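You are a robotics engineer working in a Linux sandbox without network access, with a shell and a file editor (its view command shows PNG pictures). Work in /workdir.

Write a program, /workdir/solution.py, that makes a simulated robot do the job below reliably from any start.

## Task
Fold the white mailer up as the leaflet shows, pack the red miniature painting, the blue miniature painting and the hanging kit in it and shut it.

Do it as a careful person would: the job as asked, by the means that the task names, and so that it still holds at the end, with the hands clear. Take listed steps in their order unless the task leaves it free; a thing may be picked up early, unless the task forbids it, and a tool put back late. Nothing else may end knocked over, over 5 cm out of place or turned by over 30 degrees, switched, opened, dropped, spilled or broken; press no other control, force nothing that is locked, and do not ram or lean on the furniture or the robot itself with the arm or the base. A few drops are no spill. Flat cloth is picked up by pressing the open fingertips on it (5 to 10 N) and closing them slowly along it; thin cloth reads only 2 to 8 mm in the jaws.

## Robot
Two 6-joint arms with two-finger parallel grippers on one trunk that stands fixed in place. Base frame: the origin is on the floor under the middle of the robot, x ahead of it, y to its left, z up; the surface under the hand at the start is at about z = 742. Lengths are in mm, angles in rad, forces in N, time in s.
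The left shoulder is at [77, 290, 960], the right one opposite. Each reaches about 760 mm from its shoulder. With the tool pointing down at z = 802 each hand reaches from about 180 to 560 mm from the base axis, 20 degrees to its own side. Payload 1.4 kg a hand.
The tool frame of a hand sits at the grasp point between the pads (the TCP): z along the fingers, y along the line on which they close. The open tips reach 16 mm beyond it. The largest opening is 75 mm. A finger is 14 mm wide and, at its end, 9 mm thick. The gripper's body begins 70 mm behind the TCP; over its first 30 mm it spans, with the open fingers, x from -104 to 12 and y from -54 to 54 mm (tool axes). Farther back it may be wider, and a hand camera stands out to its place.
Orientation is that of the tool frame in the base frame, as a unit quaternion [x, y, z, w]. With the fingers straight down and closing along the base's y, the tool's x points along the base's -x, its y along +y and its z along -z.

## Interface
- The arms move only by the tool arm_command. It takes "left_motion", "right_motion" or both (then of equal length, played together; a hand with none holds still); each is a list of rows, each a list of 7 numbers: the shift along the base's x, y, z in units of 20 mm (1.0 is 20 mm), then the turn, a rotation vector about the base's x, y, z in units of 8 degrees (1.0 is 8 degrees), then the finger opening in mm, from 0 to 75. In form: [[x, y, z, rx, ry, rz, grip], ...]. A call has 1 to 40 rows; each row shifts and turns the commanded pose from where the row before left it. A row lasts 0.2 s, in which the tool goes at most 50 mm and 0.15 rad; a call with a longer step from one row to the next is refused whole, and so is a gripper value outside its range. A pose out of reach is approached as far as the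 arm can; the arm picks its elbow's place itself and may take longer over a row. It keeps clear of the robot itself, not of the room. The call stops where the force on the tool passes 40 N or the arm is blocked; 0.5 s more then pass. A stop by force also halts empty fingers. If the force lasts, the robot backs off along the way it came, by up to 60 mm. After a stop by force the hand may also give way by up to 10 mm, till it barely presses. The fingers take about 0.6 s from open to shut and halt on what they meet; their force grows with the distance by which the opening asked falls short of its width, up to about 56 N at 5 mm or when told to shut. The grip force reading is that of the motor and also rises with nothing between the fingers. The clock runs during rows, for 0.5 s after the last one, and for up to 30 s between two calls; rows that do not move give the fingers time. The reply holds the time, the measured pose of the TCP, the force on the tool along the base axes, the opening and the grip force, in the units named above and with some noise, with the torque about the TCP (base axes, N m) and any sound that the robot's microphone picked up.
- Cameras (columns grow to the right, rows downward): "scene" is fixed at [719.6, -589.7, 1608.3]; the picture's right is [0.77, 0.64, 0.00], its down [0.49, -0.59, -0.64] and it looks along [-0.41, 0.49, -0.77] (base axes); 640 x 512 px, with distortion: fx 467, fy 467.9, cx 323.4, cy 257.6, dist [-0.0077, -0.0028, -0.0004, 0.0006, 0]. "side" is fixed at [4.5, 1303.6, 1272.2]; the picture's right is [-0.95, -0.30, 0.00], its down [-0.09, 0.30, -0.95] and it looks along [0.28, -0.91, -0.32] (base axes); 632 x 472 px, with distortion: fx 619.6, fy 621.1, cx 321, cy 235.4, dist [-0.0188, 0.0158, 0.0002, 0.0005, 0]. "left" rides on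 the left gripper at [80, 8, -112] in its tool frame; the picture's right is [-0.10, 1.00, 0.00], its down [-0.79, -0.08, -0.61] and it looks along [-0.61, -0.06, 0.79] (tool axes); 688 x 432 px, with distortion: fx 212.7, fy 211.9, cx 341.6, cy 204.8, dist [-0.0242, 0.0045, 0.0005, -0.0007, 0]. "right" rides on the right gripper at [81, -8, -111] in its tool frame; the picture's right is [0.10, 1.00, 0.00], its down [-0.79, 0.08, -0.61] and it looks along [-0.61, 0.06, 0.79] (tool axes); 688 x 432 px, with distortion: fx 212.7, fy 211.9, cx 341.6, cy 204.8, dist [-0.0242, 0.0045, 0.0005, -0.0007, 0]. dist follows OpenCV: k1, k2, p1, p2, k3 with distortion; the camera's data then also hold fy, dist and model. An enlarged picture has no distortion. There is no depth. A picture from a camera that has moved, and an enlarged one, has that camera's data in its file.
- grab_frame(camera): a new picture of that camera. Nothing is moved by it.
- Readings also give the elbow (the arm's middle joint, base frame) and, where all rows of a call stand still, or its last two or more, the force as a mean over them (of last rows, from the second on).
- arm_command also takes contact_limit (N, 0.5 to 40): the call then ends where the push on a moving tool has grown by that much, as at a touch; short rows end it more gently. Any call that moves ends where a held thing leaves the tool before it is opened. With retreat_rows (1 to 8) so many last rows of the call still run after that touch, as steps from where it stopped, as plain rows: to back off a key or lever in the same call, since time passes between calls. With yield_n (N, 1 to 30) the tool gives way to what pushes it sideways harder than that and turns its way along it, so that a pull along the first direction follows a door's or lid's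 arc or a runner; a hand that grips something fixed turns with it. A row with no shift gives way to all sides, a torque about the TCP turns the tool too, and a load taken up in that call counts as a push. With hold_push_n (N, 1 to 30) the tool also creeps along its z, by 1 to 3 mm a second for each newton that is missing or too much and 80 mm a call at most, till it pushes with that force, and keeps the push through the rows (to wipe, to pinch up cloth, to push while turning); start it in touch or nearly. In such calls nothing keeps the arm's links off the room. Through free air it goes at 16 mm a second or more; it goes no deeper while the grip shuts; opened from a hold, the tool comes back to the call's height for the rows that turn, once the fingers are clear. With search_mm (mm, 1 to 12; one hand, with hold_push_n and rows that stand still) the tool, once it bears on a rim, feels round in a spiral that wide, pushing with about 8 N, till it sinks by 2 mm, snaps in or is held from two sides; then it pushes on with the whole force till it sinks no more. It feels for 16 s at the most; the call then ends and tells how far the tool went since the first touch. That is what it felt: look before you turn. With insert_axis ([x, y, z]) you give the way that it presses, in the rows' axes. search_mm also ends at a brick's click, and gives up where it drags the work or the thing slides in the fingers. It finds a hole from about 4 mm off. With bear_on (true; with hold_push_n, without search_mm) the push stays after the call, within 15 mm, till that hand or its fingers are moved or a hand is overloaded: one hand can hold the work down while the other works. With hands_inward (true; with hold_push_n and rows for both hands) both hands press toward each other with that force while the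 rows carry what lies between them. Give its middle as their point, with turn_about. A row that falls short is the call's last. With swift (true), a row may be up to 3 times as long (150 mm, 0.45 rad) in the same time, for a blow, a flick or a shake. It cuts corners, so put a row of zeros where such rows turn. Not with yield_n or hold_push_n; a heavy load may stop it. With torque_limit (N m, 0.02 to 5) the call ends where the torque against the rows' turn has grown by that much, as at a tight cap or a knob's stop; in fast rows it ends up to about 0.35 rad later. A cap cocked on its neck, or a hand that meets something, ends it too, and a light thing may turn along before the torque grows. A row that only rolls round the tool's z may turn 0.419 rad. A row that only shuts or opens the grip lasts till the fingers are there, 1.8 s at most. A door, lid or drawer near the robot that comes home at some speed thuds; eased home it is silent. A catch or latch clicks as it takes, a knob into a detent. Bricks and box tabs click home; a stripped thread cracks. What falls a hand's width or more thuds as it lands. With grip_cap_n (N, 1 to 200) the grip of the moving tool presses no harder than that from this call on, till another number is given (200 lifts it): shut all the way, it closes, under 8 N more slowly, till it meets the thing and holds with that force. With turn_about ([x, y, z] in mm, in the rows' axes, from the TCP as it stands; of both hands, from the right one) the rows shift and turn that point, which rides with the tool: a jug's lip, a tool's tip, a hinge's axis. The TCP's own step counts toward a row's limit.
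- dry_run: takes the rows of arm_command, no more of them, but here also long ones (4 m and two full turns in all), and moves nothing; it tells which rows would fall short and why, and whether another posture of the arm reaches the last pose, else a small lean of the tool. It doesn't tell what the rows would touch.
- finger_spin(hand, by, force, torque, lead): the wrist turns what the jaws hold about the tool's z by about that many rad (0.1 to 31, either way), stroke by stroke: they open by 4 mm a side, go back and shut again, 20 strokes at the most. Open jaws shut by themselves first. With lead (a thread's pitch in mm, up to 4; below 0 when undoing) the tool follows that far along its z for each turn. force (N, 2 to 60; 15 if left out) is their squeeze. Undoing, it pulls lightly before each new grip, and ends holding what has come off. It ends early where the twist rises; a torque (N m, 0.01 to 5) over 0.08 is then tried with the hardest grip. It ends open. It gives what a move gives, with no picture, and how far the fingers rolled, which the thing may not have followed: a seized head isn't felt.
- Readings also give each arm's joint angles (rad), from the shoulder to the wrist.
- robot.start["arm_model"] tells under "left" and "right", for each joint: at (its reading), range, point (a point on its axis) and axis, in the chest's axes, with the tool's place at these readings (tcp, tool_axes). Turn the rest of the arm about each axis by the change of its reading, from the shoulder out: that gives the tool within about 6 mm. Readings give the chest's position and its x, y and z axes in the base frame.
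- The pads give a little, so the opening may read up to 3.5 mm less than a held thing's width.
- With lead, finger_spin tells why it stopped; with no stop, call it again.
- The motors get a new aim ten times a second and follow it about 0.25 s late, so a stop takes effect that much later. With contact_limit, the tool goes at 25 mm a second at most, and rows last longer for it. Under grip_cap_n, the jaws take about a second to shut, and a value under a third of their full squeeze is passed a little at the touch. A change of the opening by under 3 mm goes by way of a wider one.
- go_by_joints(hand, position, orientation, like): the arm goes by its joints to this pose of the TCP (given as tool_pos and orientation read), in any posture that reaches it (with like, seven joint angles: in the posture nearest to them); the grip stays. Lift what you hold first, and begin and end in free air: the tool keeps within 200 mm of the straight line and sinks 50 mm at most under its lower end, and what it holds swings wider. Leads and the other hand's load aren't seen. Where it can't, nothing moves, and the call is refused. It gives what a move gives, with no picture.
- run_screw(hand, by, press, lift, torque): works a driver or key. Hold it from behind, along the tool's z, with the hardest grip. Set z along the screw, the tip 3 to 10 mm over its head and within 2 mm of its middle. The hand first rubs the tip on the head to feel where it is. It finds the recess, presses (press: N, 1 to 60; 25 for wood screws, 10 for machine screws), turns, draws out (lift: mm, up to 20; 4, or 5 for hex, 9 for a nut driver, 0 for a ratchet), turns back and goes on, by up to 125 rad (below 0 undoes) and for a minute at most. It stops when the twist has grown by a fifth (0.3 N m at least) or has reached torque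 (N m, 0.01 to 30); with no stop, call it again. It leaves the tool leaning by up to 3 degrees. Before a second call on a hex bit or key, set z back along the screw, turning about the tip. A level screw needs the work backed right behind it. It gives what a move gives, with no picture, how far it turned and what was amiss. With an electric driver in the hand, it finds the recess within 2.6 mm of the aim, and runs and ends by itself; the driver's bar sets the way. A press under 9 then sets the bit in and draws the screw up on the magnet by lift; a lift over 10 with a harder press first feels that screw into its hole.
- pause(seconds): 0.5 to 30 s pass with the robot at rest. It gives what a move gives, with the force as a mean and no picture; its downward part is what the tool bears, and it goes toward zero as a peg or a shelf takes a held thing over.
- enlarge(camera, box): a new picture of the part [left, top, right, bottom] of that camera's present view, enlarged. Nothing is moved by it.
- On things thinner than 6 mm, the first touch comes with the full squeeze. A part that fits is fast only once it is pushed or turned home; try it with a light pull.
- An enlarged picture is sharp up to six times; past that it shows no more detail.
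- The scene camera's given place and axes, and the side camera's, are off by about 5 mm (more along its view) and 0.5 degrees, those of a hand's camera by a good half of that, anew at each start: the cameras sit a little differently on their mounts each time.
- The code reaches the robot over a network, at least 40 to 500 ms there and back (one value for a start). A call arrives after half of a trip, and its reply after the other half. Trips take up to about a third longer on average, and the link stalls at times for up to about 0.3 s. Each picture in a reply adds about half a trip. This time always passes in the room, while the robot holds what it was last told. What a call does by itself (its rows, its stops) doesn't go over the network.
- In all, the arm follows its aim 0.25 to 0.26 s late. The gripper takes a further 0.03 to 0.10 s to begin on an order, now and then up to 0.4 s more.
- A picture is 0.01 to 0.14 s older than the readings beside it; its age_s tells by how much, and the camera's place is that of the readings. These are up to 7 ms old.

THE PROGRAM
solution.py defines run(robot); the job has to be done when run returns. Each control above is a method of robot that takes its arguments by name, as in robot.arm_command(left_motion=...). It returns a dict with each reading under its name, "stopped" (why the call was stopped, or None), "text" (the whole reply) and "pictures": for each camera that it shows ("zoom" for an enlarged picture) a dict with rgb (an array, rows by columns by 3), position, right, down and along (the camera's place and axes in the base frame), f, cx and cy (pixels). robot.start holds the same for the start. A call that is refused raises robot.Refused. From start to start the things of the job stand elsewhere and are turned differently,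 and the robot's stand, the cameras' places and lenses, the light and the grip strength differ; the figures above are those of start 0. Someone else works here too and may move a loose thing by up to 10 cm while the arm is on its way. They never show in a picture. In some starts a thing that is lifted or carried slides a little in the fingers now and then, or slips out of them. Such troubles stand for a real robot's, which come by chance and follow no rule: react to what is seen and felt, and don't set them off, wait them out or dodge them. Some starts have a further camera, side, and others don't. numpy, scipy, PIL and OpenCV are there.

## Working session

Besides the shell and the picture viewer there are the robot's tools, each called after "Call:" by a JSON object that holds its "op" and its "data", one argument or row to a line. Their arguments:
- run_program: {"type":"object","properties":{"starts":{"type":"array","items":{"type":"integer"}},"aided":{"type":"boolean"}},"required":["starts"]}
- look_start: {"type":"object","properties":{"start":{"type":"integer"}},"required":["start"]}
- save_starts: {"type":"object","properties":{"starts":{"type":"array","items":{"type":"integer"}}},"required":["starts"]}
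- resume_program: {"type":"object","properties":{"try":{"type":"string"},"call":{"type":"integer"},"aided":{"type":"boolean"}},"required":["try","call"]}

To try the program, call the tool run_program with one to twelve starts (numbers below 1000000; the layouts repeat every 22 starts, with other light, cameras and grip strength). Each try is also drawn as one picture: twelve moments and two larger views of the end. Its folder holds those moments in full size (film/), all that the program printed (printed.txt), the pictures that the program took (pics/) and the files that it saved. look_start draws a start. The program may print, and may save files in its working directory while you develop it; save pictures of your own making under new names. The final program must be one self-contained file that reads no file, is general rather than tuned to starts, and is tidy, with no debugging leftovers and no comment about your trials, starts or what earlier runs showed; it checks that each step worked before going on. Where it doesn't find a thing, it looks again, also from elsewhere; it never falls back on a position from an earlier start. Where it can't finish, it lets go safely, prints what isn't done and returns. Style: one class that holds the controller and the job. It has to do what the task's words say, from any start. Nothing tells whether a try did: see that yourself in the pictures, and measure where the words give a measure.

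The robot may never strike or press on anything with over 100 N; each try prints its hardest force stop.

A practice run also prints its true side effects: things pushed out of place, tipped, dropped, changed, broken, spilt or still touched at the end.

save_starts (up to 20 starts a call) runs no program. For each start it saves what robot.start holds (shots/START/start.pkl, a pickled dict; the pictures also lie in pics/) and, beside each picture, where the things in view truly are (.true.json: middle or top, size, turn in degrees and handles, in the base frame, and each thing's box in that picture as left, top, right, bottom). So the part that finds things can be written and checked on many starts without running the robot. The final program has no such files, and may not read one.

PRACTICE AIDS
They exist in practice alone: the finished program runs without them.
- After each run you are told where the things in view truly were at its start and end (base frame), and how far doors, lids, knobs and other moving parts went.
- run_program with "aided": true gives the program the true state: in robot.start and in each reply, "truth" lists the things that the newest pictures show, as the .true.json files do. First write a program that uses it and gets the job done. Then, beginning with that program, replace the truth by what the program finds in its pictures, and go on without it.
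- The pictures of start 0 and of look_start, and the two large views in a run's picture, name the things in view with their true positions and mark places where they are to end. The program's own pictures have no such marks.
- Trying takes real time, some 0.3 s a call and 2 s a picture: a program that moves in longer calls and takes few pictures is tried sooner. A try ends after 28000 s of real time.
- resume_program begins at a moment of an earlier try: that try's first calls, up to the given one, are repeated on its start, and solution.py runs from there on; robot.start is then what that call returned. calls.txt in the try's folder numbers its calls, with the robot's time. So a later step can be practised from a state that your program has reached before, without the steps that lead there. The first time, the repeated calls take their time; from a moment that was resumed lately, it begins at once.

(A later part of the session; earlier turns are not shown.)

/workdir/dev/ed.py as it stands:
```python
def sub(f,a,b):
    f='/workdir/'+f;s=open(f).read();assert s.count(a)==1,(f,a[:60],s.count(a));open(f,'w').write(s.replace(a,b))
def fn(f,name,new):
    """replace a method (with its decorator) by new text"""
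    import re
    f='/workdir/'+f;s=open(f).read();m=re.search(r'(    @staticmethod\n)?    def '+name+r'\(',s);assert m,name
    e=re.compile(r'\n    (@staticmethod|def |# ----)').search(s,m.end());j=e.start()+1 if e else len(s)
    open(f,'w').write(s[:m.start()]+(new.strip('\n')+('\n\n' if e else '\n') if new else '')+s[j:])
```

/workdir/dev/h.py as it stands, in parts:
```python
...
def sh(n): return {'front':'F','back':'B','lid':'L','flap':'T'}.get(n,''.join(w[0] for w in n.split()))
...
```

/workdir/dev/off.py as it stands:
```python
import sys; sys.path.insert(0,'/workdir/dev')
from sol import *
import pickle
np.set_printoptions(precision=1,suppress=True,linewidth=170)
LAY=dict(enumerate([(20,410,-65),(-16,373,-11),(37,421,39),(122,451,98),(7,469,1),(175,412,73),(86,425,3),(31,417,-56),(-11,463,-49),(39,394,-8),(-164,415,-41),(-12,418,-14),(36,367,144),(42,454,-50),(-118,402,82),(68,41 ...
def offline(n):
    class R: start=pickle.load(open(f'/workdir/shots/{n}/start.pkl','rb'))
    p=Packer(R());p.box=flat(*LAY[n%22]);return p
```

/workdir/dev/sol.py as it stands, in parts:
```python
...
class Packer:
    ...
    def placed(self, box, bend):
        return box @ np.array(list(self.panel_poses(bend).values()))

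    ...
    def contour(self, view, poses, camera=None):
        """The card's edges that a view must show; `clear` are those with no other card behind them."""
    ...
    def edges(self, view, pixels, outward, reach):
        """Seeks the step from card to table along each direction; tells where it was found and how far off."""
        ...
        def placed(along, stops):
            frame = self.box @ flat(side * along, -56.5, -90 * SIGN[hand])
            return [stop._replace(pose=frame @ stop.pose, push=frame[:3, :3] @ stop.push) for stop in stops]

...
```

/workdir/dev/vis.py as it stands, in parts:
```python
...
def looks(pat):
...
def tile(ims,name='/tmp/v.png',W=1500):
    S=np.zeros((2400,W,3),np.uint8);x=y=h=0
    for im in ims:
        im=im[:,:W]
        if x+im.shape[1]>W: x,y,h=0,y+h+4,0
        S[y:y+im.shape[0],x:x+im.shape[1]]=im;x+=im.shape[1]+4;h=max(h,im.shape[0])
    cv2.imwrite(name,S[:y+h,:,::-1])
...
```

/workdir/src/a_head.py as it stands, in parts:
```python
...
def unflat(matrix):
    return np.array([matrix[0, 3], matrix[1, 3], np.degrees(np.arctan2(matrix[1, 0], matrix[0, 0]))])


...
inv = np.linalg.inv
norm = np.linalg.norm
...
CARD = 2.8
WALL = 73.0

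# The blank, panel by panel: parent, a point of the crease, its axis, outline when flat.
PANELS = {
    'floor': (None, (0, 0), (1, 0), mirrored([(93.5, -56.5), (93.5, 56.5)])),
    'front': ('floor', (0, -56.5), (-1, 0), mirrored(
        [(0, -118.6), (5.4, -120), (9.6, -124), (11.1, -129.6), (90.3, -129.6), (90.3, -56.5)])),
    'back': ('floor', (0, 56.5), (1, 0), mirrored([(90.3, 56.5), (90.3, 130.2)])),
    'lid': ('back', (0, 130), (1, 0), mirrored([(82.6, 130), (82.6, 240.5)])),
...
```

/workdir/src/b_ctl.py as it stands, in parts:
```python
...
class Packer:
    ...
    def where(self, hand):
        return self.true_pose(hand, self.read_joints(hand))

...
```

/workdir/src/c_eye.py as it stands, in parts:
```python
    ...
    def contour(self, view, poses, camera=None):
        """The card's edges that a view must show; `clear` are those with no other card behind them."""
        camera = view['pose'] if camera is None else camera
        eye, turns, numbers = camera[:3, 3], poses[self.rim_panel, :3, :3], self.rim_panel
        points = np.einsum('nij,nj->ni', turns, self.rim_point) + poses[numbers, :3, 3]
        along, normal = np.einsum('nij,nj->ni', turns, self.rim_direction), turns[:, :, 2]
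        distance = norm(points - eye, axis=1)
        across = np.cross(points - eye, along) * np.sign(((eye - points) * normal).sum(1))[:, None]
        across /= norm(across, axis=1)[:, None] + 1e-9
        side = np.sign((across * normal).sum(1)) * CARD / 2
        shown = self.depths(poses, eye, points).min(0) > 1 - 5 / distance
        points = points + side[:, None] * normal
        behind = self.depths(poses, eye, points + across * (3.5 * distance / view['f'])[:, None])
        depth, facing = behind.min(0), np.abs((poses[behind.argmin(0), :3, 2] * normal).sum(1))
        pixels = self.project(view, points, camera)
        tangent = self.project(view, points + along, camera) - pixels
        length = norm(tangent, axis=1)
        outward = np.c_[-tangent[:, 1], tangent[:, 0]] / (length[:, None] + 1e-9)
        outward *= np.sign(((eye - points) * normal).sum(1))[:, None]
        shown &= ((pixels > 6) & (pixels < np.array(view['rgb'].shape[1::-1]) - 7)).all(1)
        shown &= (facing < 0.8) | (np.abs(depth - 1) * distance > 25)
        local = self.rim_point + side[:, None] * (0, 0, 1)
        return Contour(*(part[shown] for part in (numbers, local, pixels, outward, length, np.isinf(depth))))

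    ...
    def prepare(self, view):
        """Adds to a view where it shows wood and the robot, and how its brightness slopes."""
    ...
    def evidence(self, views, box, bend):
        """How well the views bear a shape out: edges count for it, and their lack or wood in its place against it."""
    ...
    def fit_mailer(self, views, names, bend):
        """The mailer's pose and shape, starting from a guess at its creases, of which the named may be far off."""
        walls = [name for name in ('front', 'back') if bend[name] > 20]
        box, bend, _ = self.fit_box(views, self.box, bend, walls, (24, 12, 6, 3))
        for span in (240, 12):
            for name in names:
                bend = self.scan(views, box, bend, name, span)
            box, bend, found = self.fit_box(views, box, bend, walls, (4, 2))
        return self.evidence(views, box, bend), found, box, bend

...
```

```bash
cd /workdir/dev; python3 - <<'E'
from ed import *
sub('src/c_eye.py',"""        walls = [name for name in ('front', 'back') if bend[name] > 20]
""","""        walls = ['back'] if bend['back'] > 20 else ['front'] if bend['front'] > 20 else []
""")
sub('src/c_eye.py',"shown &= (facing < 0.8) | (np.abs(depth - 1) * distance > 25)","shown &= (depth - 1) * distance > np.where(facing < 0.8, GAP, 25)")
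sub('src/a_head.py',"WALL = 73.0\n","WALL = 73.0\nimport os;GAP=float(os.environ.get('GAP',0))\n")
E
python3 mk.py; cat > ev.py <<'E'
from vis import *
P=offline(0);mode=sys.argv[2];hold='h' in mode;E=[];A={};prev=None;last=None;T=0
for run,k,V,true,ang in looks(sys.argv[1]):
    if run!=last: prev=dict.fromkeys(PANELS,0.);last=run
    names=[n for n in PANELS if abs(ang[n]-prev[n])>5 and not(n.endswith('ear') and ang[n.split()[0]+' outer']>30)]
    guess={n:(round(a/10)*10 if n in names else a) for n,a in ang.items()} if 'e' in mode else {n:prev[n] if n in names else ang[n] for n in PANELS}
    for n in names:
        if n.endswith(('outer','top','inner','back','lid')) or n=='front' and ang[n]>70: guess[n]=round(ang[n]/10)*10
    W=[P.prepare(v) for v in V if hold or 'look' in v['tag']];P.box=V[-1]['box'];t=time.time();prev=ang
    e0=unflat(inv(true)@P.box)
    if norm(e0)>80: continue
    sc,found,box,bend=P.fit_mailer(W,names,guess);T+=time.time()-t
    e=unflat(inv(true)@box);E.append(e)
    for n in set(names+['back']*(ang['back']>20)): A.setdefault(n.split()[-1],[]).append(bend[n]-ang[n])
    bad=[f'{sh(n)}{ang[n]:.0f}:{bend[n]-ang[n]:+.0f}' for n in PANELS if abs(bend[n]-ang[n])>(2.5 if n=='back' else 8)]
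    if bad or max(abs(e))>2.6 or 'v' in mode: print(run,k,len(W),f'ev {sc:.0f}/{P.evidence(W,true,ang):.0f} n{found}',e0.round().astype(int),e,*bad,flush=True)
E=np.array(E);print('mean',E.mean(0),'median',np.median(np.abs(E),0),'90%',np.percentile(np.abs(E),90,0),f'{T/len(E):.1f}s')
print({k:f'{np.median(v):+.1f}/{np.percentile(np.abs(v),90):.1f}' for k,v in A.items()})
E
export OMP_NUM_THREADS=1 OPENBLAS_NUM_THREADS=1; GAP=-99 python3 ev.py '087_*' p > /tmp/a.txt & GAP=1 python3 ev.py '087_*' p > /tmp/b.txt; wait; cat /tmp/a.txt /tmp/b.txt | sed 's/087_start//;s/  */ /g'
```

```text
13 4 2 ev 644/626 n387 [ 0 -1 1] [-1. -0.2 -0.2] rbe-23:-14
13 12 1 ev 314/264 n190 [-16 -20 3] [ 1.2 0.2 -0.3] B85:+3
3 3 2 ev 686/635 n362 [-3 -4 1] [-0.1 -0.6 0.8] rbe-29:-8
7 17 2 ev 1178/1205 n335 [-2 -1 -1] [-1.2 3.5 0.1]
8 3 2 ev 701/619 n550 [2 1 0] [-0. -2.7 -0.8]
8 4 2 ev 646/644 n299 [-1 -1 1] [-1.6 -1. -0.5] F90:-20 lfe-18:+17 rfe-18:+18
8 17 2 ev 1083/1028 n305 [2 0 0] [-2.1 2.8 1.2]
9 4 2 ev 646/602 n393 [ 0 -3 0] [ 0.6 -0.9 -0.4] F89:-19 lfe-14:+13 rfe-14:+14
9 13 2 ev 1012/849 n472 [-5 4 0] [-0.7 1.4 0.1] lt80:+9
9 17 2 ev 942/899 n285 [ 7 3 -1] [-1.2 6.3 0.7]
9 18 2 ev 964/858 n347 [-4 -2 0] [-1.8 3.8 1.8]
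mean [-0.3 0.3 0.1] median [0.7 0.6 0.3] 90% [1.9 1.7 0.7] 1.6s
{'front': '-0.4/13.8', 'back': '+0.8/1.5', 'ear': '-1.4/10.7', 'inner': '+2.6/4.6', 'outer': '-0.6/1.6', 'top': '+3.1/7.5', 'wing': '+0.0/5.7', 'flap': '+2.9/3.8', 'lid': '-1.4/2.7'}
0 10 2 ev 858/800 n456 [-16 -16 1] [-1.2 0.9 0.6] rt88:+10
0 19 2 ev 883/857 n331 [6 6 3] [ 0.4 -0.8 1.5] T83:+14
13 12 1 ev 262/220 n190 [-16 -20 3] [ 1.2 0.2 -0.3] B85:+3
13 19 2 ev 781/784 n379 [3 8 0] [-1.1 -0.3 0.1] T81:+14
7 17 2 ev 1049/1046 n338 [-2 -1 -1] [-1.2 3.4 0.1]
8 3 2 ev 635/553 n550 [2 1 0] [-0. -2.7 -0.8]
8 4 2 ev 546/550 n296 [-1 -1 1] [-1.6 -1. -0.5] F90:-20 lfe-18:+17 rfe-18:+18
8 10 2 ev 892/835 n443 [1 0 0] [-2.8 0. -0.1] rt93:-21 ri86:+25
8 17 2 ev 910/893 n306 [2 0 0] [-2.2 2.8 1.2]
9 4 2 ev 552/513 n376 [ 0 -3 0] [ 0.7 -0.9 -0.4] F89:-19 lfe-14:+13 rfe-14:+14
9 10 2 ev 787/741 n440 [ 0 -1 1] [-3.3 0.5 0.6] rt90:-20 ri89:-11
9 17 2 ev 831/808 n285 [ 7 3 -1] [-1.2 6.3 0.7]
9 18 2 ev 883/779 n355 [-4 -2 0] [-1.9 3.7 1.8]
mean [-0.3 0.3 0.1] median [0.7 0.6 0.3] 90% [2. 1.7 0.7] 1.7s
{'front': '-0.4/13.8', 'ear': '-0.2/6.6', 'back': '+0.8/1.5', 'inner': '+4.5/12.7', 'top': '+2.2/20.1', 'outer': '-0.6/3.6', 'wing': '+0.7/2.4', 'flap': '+4.0/13.8', 'lid': '-2.4/2.7'}
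```

```bash
cd /workdir/dev; cat > t34.py <<'E'
from vis import *
P=offline(0);ims=[]
for run,k,V,true,ang in looks(sys.argv[1]):
    if k==int(sys.argv[2]):
        V=[P.prepare(v) for v in V if 'look' in v['tag']];P.box=V[-1]['box']
        sc,f,box,bend=P.fit_mailer(V,[],ang);print(unflat(inv(true)@box),bend['back'],ang['back'],ang['front'],unflat(true))
        for v in V:
            z=3;im=cv2.resize(v['rgb'],None,fx=z,fy=z,interpolation=cv2.INTER_CUBIC);c=P.contour(v,P.placed(true,ang))
            fo,off=P.edges(v,c.pixels,c.outward,4);fo&=c.clear
            for u,o,ok,d in zip(c.pixels,c.outward,fo,off):
                a=((u+.5)*z-.5).round().astype(int);cv2.circle(im,tuple(a),0,(0,0,255),-1)
                if ok: cv2.line(im,tuple(a),tuple((a+o*d*z).round().astype(int)),(255,0,0),1)
            lo=np.maximum(0,c.pixels.min(0)*z-20).astype(int);hi=(c.pixels.max(0)*z+20).astype(int);ims.append(im[lo[1]:hi[1],lo[0]:hi[0]])
tile(ims,W=1800)
E
GAP=1 python3 t34.py 087_start9 17
```

```text
[-1.2  6.3  0.7] 86.30312876172547 83.9 88.6 [ -6.5 347.    0.9]
```

View /tmp/v.png

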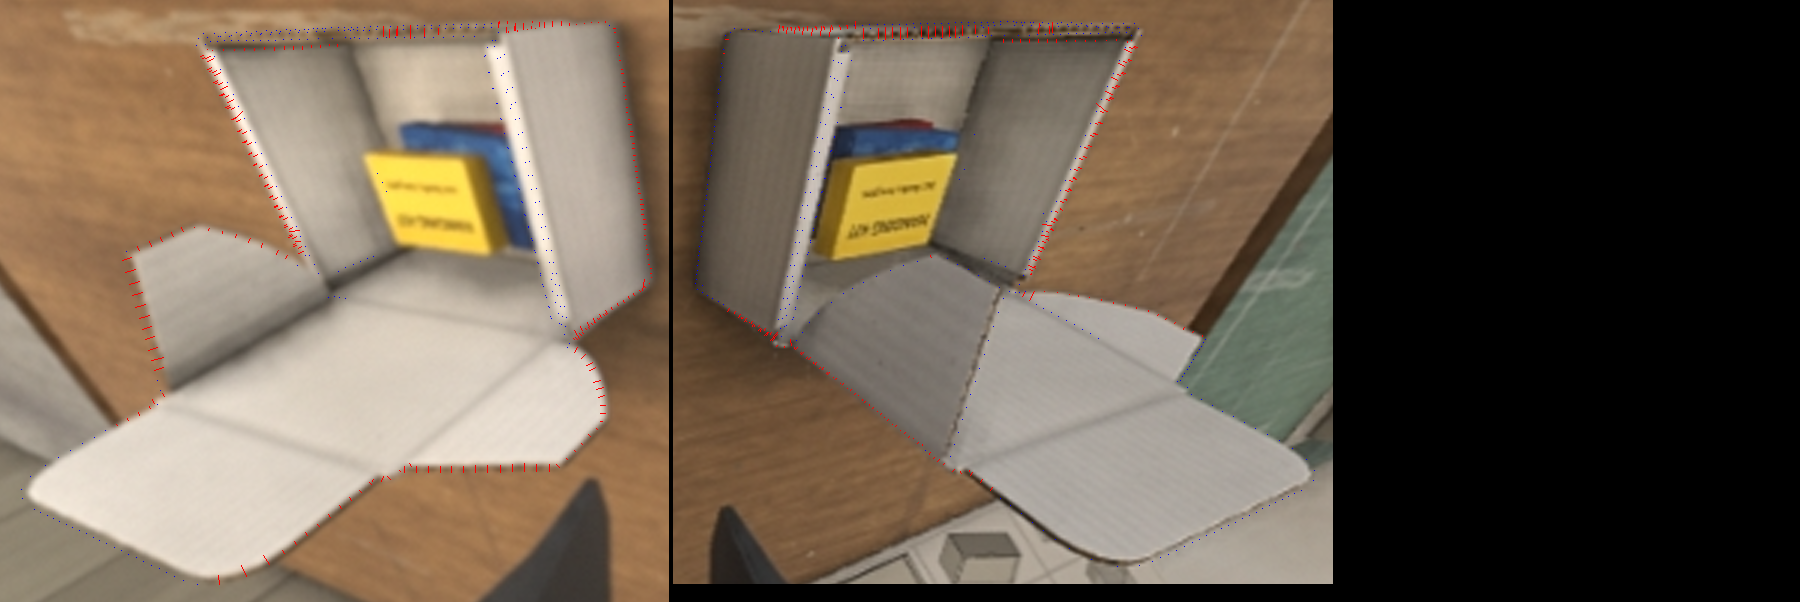

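```bash
cd /workdir; ls; ls src dev; wc -l src/*.py; cat src/a_head.py
```

```text
dev
pics
runs
shots
solution.py
src
start0
summ.py
v
w
dev:
__pycache__
cal33.pkl
cal37.pkl
card.py
col.py
dp.py
dry.pkl
dry.py
ed.py
ev.py
geo.py
h.py
lg.py
lib.py
lidlog.py
mk.py
off.py
outl.py
pl.py
rect.py
rig.py
sol.py
t1.py
t10.py
t11.py
t12.py
t13.py
t14.py
t15.py
t16.py
t17.py
t18.py
t19.py
t2.py
t20.py
t21.py
t22.py
t23.py
t24.py
t25.py
t26.py
t27.py
t28.py
t29.py
t3.py
t30.py
t31.py
t32.py
t33.py
t34.py
t4.py
t5.py
t6.py
t7.py
t8.py
t9.py
view.py
vis.py

src:
a_head.py
b_ctl.py
c_eye.py
d_cal.py
e_fold.py
e_goods.py
f_lid.py
g_job.py
  134 src/a_head.py
  298 src/b_ctl.py
  283 src/c_eye.py
   39 src/d_cal.py
  390 src/e_fold.py
  103 src/e_goods.py
  109 src/f_lid.py
   60 src/g_job.py
 1416 total
"""Folds the white mailer, packs the two paintings and the hanging kit into it and shuts it.

Room frame: x to the robot's right, y ahead of it, z up from the table (mm, degrees).
Mailer frame: origin under the middle of its floor, x to its right wall, y to its back wall.
"""
import itertools
import re
from collections import namedtuple

import cv2
import numpy as np
from scipy.ndimage import map_coordinates
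from scipy.signal import fftconvolve
from scipy.spatial.distance import cdist
from scipy.spatial.transform import Rotation


def rot(vector):
    return cv2.Rodrigues(np.array(vector, float))[0]


def unrot(matrix):
    return Rotation.from_matrix(matrix[:3, :3]).as_rotvec()


def spin(axis, degrees):
    return rot(np.eye(3)['xyz'.index(axis)] * np.radians(degrees))


def pose(turn, place):
    matrix = np.eye(4)
    matrix[:3, :3], matrix[:3, 3] = turn, place
    return matrix


def flat(x, y, heading=0.0):
    """A pose on the table."""
    return pose(spin('z', heading), (x, y, 0))


def up(height):
    return pose(np.eye(3), (0, 0, height))


def unflat(matrix):
    return np.array([matrix[0, 3], matrix[1, 3], np.degrees(np.arctan2(matrix[1, 0], matrix[0, 0]))])


def carry(matrix, points):
    return np.asarray(points, float) @ matrix[:3, :3].T + matrix[:3, 3]


def polar(radius, degrees):
    return radius * np.array([np.cos(np.radians(degrees)), np.sin(np.radians(degrees))])


def wrap(degrees, period=360):
    return (degrees + period / 2) % period - period / 2


def refine(misses, guess, rounds, soft):
    """Least squares that heeds misses beyond `soft` less and less. Gives the fit, its misses and its weight matrix."""
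    guess = np.array(guess, float)
    for _ in range(rounds):
        now = misses(guess)
        heed = 1 / np.sqrt(1 + (now / soft) ** 2)
        slopes = np.array([(misses(guess + 0.01 * unit) - now) * 100 * heed for unit in np.eye(len(guess))])
        weight = slopes @ slopes.T + 1e-6 * np.eye(len(guess))
        guess -= np.linalg.solve(weight, slopes @ (now * heed))
    return guess, misses(guess), weight


def mirrored(half):
    return half + [(-x, y) for x, y in half[::-1] if x]


inv = np.linalg.inv
norm = np.linalg.norm

HANDS = ('left', 'right')
SIGN = {'left': -1, 'right': 1}
OTHER = {'left': 'right', 'right': 'left'}
ROOM = pose(spin('z', -90), (0, 0, 742))  # the room frame in the robot's base frame
JOINTS = [0, 1, 3, 4, 5, 6]
SPRINGS = np.array([80, 80, 80, 10, 10, 10])  # stiffness of the joints, N m per rad
FRICTION = np.radians([.15, .35, .22, .25, .23, .2])  # the lag that their friction causes
DOWN = np.array([[0., -1, 0], [-1, 0, 0], [0, 0, -1]])  # fingers down, camera toward the robot
TIP = 16.0  # from the TCP to the fingertips
PAD = 8.4  # thickness of a fingertip
CARD = 2.8
WALL = 73.0
import os;GAP=float(os.environ.get('GAP',0))

# The blank, panel by panel: parent, a point of the crease, its axis, outline when flat.
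PANELS = {
    'floor': (None, (0, 0), (1, 0), mirrored([(93.5, -56.5), (93.5, 56.5)])),
    'front': ('floor', (0, -56.5), (-1, 0), mirrored(
        [(0, -118.6), (5.4, -120), (9.6, -124), (11.1, -129.6), (90.3, -129.6), (90.3, -56.5)])),
    'back': ('floor', (0, 56.5), (1, 0), mirrored([(90.3, 56.5), (90.3, 130.2)])),
    'lid': ('back', (0, 130), (1, 0), mirrored([(82.6, 130), (82.6, 240.5)])),
    'flap': ('lid', (0, 240.5), (1, 0), mirrored(
        [(77.3, 240.5), (77.3, 286.3), (76, 293), (71.3, 300.7), (64, 305.6), (55, 307.3)]))}
SIDE_PANELS = {
    'front ear': ('front', 90, [(90, -127.5), (117.5, -125.8), (142.2, -111.8), (142.2, -64.2), (138.3, -60.3),
                                (90, -60.3)]),
    'back ear': ('back', 90, [(90, 60.3), (138.3, 60.3), (142.2, 64.2), (142.2, 111.8), (117.5, 125.8), (90, 127.5)]),
    'outer': ('floor', 93.5, [(93.5, -58), (166.5, -58), (166.5, 58), (93.5, 58)]),
    'top': ('outer', 166.5, [(166.5, -53.7), (173, -53.7), (173, 53.7), (166.5, 53.7)]),
    'inner': ('top', 173, [(173, -53.5), (244, -50.7), (244, -41), (247, -38.5), (247, -21), (244, -18.5),
                           (244, 18.5), (247, 21), (247, 38.5), (244, 41), (244, 50.7), (173, 53.5)]),
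    'wing': ('lid', 82.6, [(82.6, 132.8), (92.7, 134.3), (105, 139), (113, 144), (121, 150.6), (135, 164.8),
                           (146, 179.6), (145.8, 210.8), (82.6, 233.6)])}
PANELS.update({
    f'{hand} {name}': (f'{hand} {parent}' if parent in SIDE_PANELS else parent, (SIGN[hand] * crease, 0),
                       (0, -SIGN[hand]), [(SIGN[hand] * x, y) for x, y in outline][::SIGN[hand]])
    for hand in HANDS for name, (parent, crease, outline) in SIDE_PANELS.items()})
LID_PANELS = ['lid', 'flap', 'left wing', 'right wing']

PLAY = {'front': (-4, 120), 'back': (40, 100), 'lid': (-12, 104), 'flap': (-12, 130), 'ear': (-76, 130),
        'outer': (-2, 94), 'top': (-2, 100), 'inner': (-2, 112), 'wing': (-8, 130)}  # the angles that creases may have

# Points on the card's edges in a view: panel, place in the blank, pixel, outward direction, pixels per mm.
Contour = namedtuple('Contour', 'panels points pixels outward scale clear')

# A stop on a hand's way: pose, opening, the force to push with, and where that force acts
# (how far across the jaws, and how far behind the fingertips).
Stop = namedtuple('Stop', 'pose opening push across behind', defaults=(None, (0, 0, 0), 0.0, 0.0))

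# What is packed, in this order: size, and colour (hue, its spread, least saturation).
GOODS = {'red miniature painting': ((75, 52, 16), (0, 16, 110)),
         'blue miniature painting': ((75, 52, 16), (217, 25, 80)),
         'hanging kit': ((70, 44, 16), (50, 10, 130))}
```

```bash
cd /workdir; cat src/b_ctl.py
```

```text
class Failure(Exception):
    """A step cannot be done."""


class Packer:
    """The controller of both arms, their eyes, and the job."""

    def __init__(self, robot):
        self.robot = robot
        self.reading = {key: value for key, value in robot.start.items() if key != 'pictures'}
        self.chain = {hand: self.read_chain(robot.start, hand) for hand in HANDS}
        self.errors = {hand: np.zeros(24) for hand in HANDS}
        self.command = {hand: self.read_pose(hand) for hand in HANDS}
        self.grip = {hand: min(75.0, self.reading[f'{hand}_width']) for hand in HANDS}
        self.droop = {hand: np.zeros(6) for hand in HANDS}
        self.adrift = set()  # hands whose call ended early, so that their commanded pose is known only roughly
        self.box = None  # the mailer's pose
        self.bend = dict.fromkeys(PANELS, 0.0)  # the angle of each panel's crease
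        self.chart, self.rim_panel, self.rim_point, self.rim_direction = self.survey()
        self.goods = {}
        self.clicks = 0

    # ------------------------------------------------------------ kinematics

    @staticmethod
    def read_chain(start, hand):
        model = start['arm_model'][hand]
        chest = inv(ROOM) @ pose(np.eye(3), start['chest position'])
        axes = np.array(model['axis'], float)[JOINTS] @ chest[:3, :3].T
        tool = pose(Rotation.from_matrix(np.array(model['tool_axes']).T).as_matrix(), model['tcp'])
        return {'at': np.array(model['at'])[JOINTS], 'range': np.array(model['range'])[JOINTS],
                'points': carry(chest, np.array(model['point'])[JOINTS]),
                'axes': axes / norm(axes, axis=1)[:, None], 'tool': chest @ tool}

    def forward(self, hand, joints):
        """The tool's pose, the joints' axes and a point on each, as the motors have them."""
        chain, link, axes, points = self.chain[hand], np.eye(4), [], []
        for axis, point, angle in zip(chain['axes'], chain['points'], joints - chain['at']):
            axes.append(link[:3, :3] @ axis)
            points.append(carry(link, point))
            turn = rot(axis * angle)
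            link = link @ pose(turn, point - turn @ point)
        return link @ chain['tool'], np.array(axes), np.array(points)

    def inverse(self, hand, goal, joints=None):
        """Joint angles for a pose, and the miss that is left."""
        limits = self.chain[hand]['range']
        joints = np.array([0.5, 0.5, 1.4, 1.0, 1.55, 0.5]) if joints is None else joints.copy()
        for _ in range(60):
            tool, axes, points = self.forward(hand, joints)
            miss = np.r_[goal[:3, 3] - tool[:3, 3], 200 * unrot(goal[:3, :3] @ tool[:3, :3].T)]
            if norm(miss) < 0.05:
                break
            jacobian = np.vstack([np.cross(axes, tool[:3, 3] - points).T, 200 * axes.T])
            step = np.linalg.solve(jacobian.T @ jacobian + 25 * np.eye(6), jacobian.T @ miss)
            before = joints
            joints = np.clip(joints + step * min(1, 0.4 / np.abs(step).max()), limits[:, 0] + .06, limits[:, 1] - .06)
            if np.abs(joints - before).max() < 1e-4:
                break
        return joints, norm(miss)

    def true_pose(self, hand, joints, errors=None):
        """The tool's pose with the joints' offsets, their sag and the shoulder's misplacement."""
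        errors = self.errors[hand] if errors is None else errors
        tool, axes, points = self.forward(hand, joints)
        order = np.arange(6)[:, None]
        levers = (carry(tool, (-44, 0, -110)) - points + (order < 3) * (points[3] - points)
                  + (order < 2) * 1.3 * (points[2] - points))
        load = (axes * np.cross(levers, (0, 0, -1))).sum(1) / 100
        turn, middle = rot(np.radians(errors[12:15])), np.array([0, 400, 0])
        shoulder = pose(turn, middle - turn @ middle + errors[15:18])
        return shoulder @ self.forward(hand, joints + np.radians(errors[:6] + errors[6:12] * load))[0]

    def read_pose(self, hand):
        turn = Rotation.from_quat(self.reading[f'{hand}_orientation']).as_matrix()
        return inv(ROOM) @ pose(turn, self.reading[f'{hand}_tool_pos'])

    def read_joints(self, hand):
        return self.inverse(hand, self.read_pose(hand), np.array(self.reading[f'{hand}_joint angles'])[JOINTS])[0]

    def where(self, hand):
        return self.true_pose(hand, self.read_joints(hand))

    def motor_joints(self, hand, goal):
        """The readings at which the tool truly is at the goal, or as near as it gets, and the miss."""
        joints, asked = None, goal
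        for _ in range(3):
            joints, miss = self.inverse(hand, asked, joints)
            asked = goal @ inv(self.true_pose(hand, joints)) @ self.forward(hand, joints)[0]
        return joints, miss

    def wind_up(self, hand, joints, push, across, behind):
        """How far beyond their angles the soft joints must be sent for a fingertip to push with a force."""
        tool, axes, points = self.forward(hand, joints)
        return np.cross(axes, carry(tool, (0, -SIGN[hand] * across, TIP - behind)) - points) @ push / 1000 / SPRINGS

    def order_pose(self, hand, joints):
        limits = self.chain[hand]['range']
        return self.forward(hand, np.clip(joints, limits[:, 0] + .06, limits[:, 1] - .06))[0]

    def wound(self, hand, stop):
        """The pose that a hand is sent to for a stop."""
        joints = self.inverse(hand, stop.pose)[0]
        return self.order_pose(hand, joints + self.wind_up(hand, joints, stop.push, stop.across, stop.behind))

    @staticmethod
    def aim(hand, place, lean=0.0, pitch=0.0, roll=0.0, across=0.0, back=0.0):
        """A tool pose, written for the right hand and mirrored for the left.

        The fingertips point inward by lean and ahead by pitch; roll turns the camera outward. The point that
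        comes to the place lies level with the tips, `across` from the middle of the jaws (outward at roll 0)
        and `back` toward the camera.
        """
        turn = spin('y', lean) @ spin('x', pitch) @ spin('z', roll) @ DOWN
        goal = pose(turn, np.array(place, float) - turn @ (back, -across, TIP))
        return goal if hand == 'right' else np.diag([-1., 1, 1, 1]) @ goal @ np.diag([1., -1, 1, 1])

    @staticmethod
    def finger_points(opening, spacing=9):
        points = []
        for z in np.arange(TIP, -67, -spacing):
            slope = np.interp(-z, (-16, 15, 37, 49), (-6, -35, -59, -98))
            thick = np.interp(-z, (-16, 55), (PAD, 21))
            points += [(x, side * (opening / 2 + depth), z) for side in (-1, 1) for depth in (0, thick)
                       for x in np.linspace(slope, 6, int((6 - slope) / spacing) + 2)]
        return np.array(points)

    def hull(self, hand, goal, opening):
        """The arm at a pose as parts made of balls (middles, radius); None if it is out of reach."""
        joints, miss = self.inverse(hand, goal)
        if miss > 1:
            return None
        _, axes, points = self.forward(hand, joints)

        def block(low, high):
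            return carry(goal, list(itertools.product(*(np.linspace(a, b, int((b - a) / 15) + 2)
                                                        for a, b in zip(low, high)))))

        return {'fingers': (carry(goal, self.finger_points(opening)), 0),
                'body': (block((-101, -51, -97), (9, 51, -73)), 4),
                'camera': (block((76, -17, -134), (100, 17, -110)), 4),
                'bracket': (carry(goal, np.linspace((-20, 0, -150), (80, 0, -135), 8)), 10),
                'motor': (carry(goal, np.linspace((-44, 0, -110), (-44, 0, -200), 7)), 32),
                'wrist': (np.r_[np.linspace(points[4] - 20 * axes[4], points[4], 3),
                                np.linspace(points[3] - 20 * axes[3], points[3] + 20 * axes[3], 4)], 35),
                'forearm': (np.linspace(points[2], points[3], 12), 30)}

    @staticmethod
    def gap(one, other):
        """The distance between two hulls."""
        return min(cdist(a, b).min() - r - s for a, r in one.values() for b, s in other.values())

    @staticmethod
    def trunk_gap(hull):
        low, high = np.array([-400, -110, 98]), np.array([400, 145, 131])
        return min(norm(np.maximum(0, np.maximum(low - points, points - high)), axis=1).min() - radius
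                   for part, (points, radius) in hull.items() if part != 'forearm')

    def margin(self, hand, goal, opening=0):
        """How much room an arm has at a pose: to the trunk, to the table and to its joints' ends."""
        hull = self.hull(hand, goal, opening)
        if hull is None:
            return -99.0
        joints, (low, high) = self.inverse(hand, goal)[0], self.chain[hand]['range'].T
        return min(self.trunk_gap(hull) - 18, 3 * np.degrees(np.minimum(joints - low, high - joints).min() - .06),
                   *(points[:, 2].min() - radius for part, (points, radius) in hull.items() if part != 'fingers'))

    # ------------------------------------------------------------ motion

    def call(self, control, **arguments):
        reply = getattr(self.robot, control)(**arguments)
        self.reading.update({key: value for key, value in reply.items() if key != 'pictures'})
        self.clicks += reply['text'].count('click')
        return reply

    def rows(self, hand, stops, step, turn):
        """The rows that lead through the stops, each with the number of its stop."""
        rows, here, grip = [], self.command[hand], self.grip[hand]
        for number, (goal, opening) in enumerate(stops):
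            grip = grip if opening is None else opening
            shift = ROOM[:3, :3] @ (goal[:3, 3] - here[:3, 3])
            twist = ROOM[:3, :3] @ unrot(goal[:3, :3] @ here[:3, :3].T)
            count = int(max(1, np.ceil(norm(shift) / step), np.ceil(norm(twist) / turn)))
            row = [*(shift / count / 20).tolist(), *(np.degrees(twist) / count / 8).tolist(), float(grip)]
            rows += [(row, number)] * count
            here = goal
        return rows

    def play(self, stops, step=30, turn=0.13, **options):
        """Takes the motors through their stops; False if the call ended early.

        Card that leaves the jaws ends a call too, and then the hands go on to the stops that are left.
        """
        rows = {hand: self.rows(hand, path, step, turn) for hand, path in stops.items()}
        count = max(map(len, rows.values()))
        rows = {hand: part + [([0.0] * 6 + part[-1][0][6:], part[-1][1])] * (count - len(part))
                for hand, part in rows.items()}
        for first in range(0, count, 40):
            motions = {f'{hand}_motion': [row for row, _ in part[first:first + 40]] for hand, part in rows.items()}
            reply = self.call('arm_command', **motions, **options)
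            short = re.search(r'\(row (\d+):[^)]*short by', reply['text'])
            ended = short or re.search(r'row (\d+)', reply['stopped'] or '')
            done = min(count, first + (int(ended[1]) if ended else 40))
            for hand, part in rows.items():
                for row, _ in part[first:done]:
                    twist, shift = np.radians(row[3:6]) * 8 @ ROOM[:3, :3], 20 * np.array(row[:3]) @ ROOM[:3, :3]
                    self.command[hand] = pose(rot(twist) @ self.command[hand][:3, :3], self.command[hand][:3, 3] + shift)
                    self.grip[hand] = row[6]
                if reply['stopped']:
                    self.command[hand] = self.read_pose(hand)
            if short or reply['stopped']:
                self.adrift |= set(stops)
                return 'left the tool' in (reply['stopped'] or '') and self.play(
                    {hand: path[rows[hand][done - 1][1]:] for hand, path in stops.items()}, step, turn, **options)
        return True

    def orders(self, hand, path, frame=np.eye(4)):
        """For each stop: the joint angles that are wanted, those to be sent to get them, and the opening."""
        orders, before = [], self.read_joints(hand)
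        for stop in path if isinstance(path, list) else [path]:
            stop = Stop(*stop) if isinstance(stop, tuple) else Stop(stop)
            wanted, miss = self.motor_joints(hand, frame @ stop.pose)
            if miss > 30:
                raise Failure(f'a place is out of reach of the {hand} hand')
            wind_up = self.wind_up(hand, wanted, frame[:3, :3] @ stop.push, stop.across, stop.behind)
            orders.append((wanted, wanted + self.lag(hand, wanted - before) + wind_up, stop.opening))
            before = wanted
        return orders

    def move(self, paths, frame=np.eye(4), settle=0, **options):
        """Moves hands through true poses, given in the frame. A stop is a pose or a Stop."""
        orders = {hand: self.orders(hand, path, frame) for hand, path in paths.items()}
        arrived = self.play({hand: [(self.order_pose(hand, sent), opening) for _, sent, opening in part]
                             for hand, part in orders.items()}, **options)
        for _ in range(settle):
            late = {}
            for hand, (*_, (wanted, sent, _)) in orders.items():
                if norm((self.forward(hand, wanted)[0] - self.read_pose(hand))[:3, 3]) > 1.2:
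                    sent += wanted - self.read_joints(hand)
                    late[hand] = [(self.order_pose(hand, sent), None)]
            arrived = arrived and (not late or self.play(late))
        return arrived

    def way(self, hand, stop, frame=np.eye(4)):
        """Stops on the straight way to a goal, with the wrist turning as its joints allow."""
        stop = Stop(*stop) if isinstance(stop, tuple) else Stop(stop)
        here, goal = self.where(hand), frame @ stop.pose
        start, end = self.read_joints(hand), self.motor_joints(hand, goal)[0]
        return [Stop(pose(self.true_pose(hand, start + share * (end - start))[:3, :3],
                          here[:3, 3] + share * (goal - here)[:3, 3]), stop.opening)
                for share in np.linspace(0, 1, int(np.abs(end - start).max() / 0.8) + 2)[1:]]

    def travel(self, goals, frame=np.eye(4), **options):
        """Takes free hands straight to their goals."""
        for hand in goals:
            expected = self.order_pose(hand, self.read_joints(hand) + self.droop[hand])
            if hand in self.adrift or norm((expected - self.command[hand])[:3, 3]) > 8:
                self.anchor(hand)
        return self.move({hand: self.way(hand, stop, frame) for hand, stop in goals.items()},
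                         step=45, turn=0.14, **options)

    def can_do(self, *turns):
        """Asks the robot whether the hands could take these turns, each a hand and its stops, one after the other."""
        motions = {f'{hand}_motion': [] for hand in HANDS}
        for hand, path in turns:
            try:
                stops = [(self.order_pose(hand, sent), 0) for _, sent, _ in self.orders(hand, path)]
            except Failure:
                return False
            rows = [row for row, _ in self.rows(hand, stops, 1000, 3)]
            motions[f'{hand}_motion'] += rows
            motions[f'{OTHER[hand]}_motion'] += [[0.0] * 7] * len(rows)
        return 'short' not in self.call('dry_run', **motions)['text']

    def lag(self, hand, travel):
        """By how much the joints, held back by friction and weight, end short of their orders."""
        return self.droop[hand] + FRICTION * np.tanh(travel / 0.004)

    def anchor(self, hand):
        """Orders a free hand to its own place in absolute terms, so that its commanded pose is known exactly."""
        goal = self.order_pose(hand, self.read_joints(hand) + self.droop[hand])
        place = ROOM @ goal
        self.call('go_by_joints', hand=hand, position=place[:3, 3].tolist(),
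                  orientation=Rotation.from_matrix(place[:3, :3]).as_quat().tolist(),
                  like=self.reading[f'{hand}_joint angles'])
        self.command[hand] = goal
        self.adrift -= {hand}

    def shift(self, offsets, opening=None, **options):
        """Moves hands by offsets in the room, from where they were last sent."""
        return self.play({hand: [(pose(np.eye(3), offset) @ self.command[hand], opening)]
                          for hand, offset in offsets.items()}, **options)

    def jaws(self, hand, opening, force=200):
        """Opens or shuts the jaws and tells how wide they then are."""
        self.play({hand: [(self.command[hand], opening)] * 2}, grip_cap_n=force)
        return self.reading[f'{hand}_width']
```

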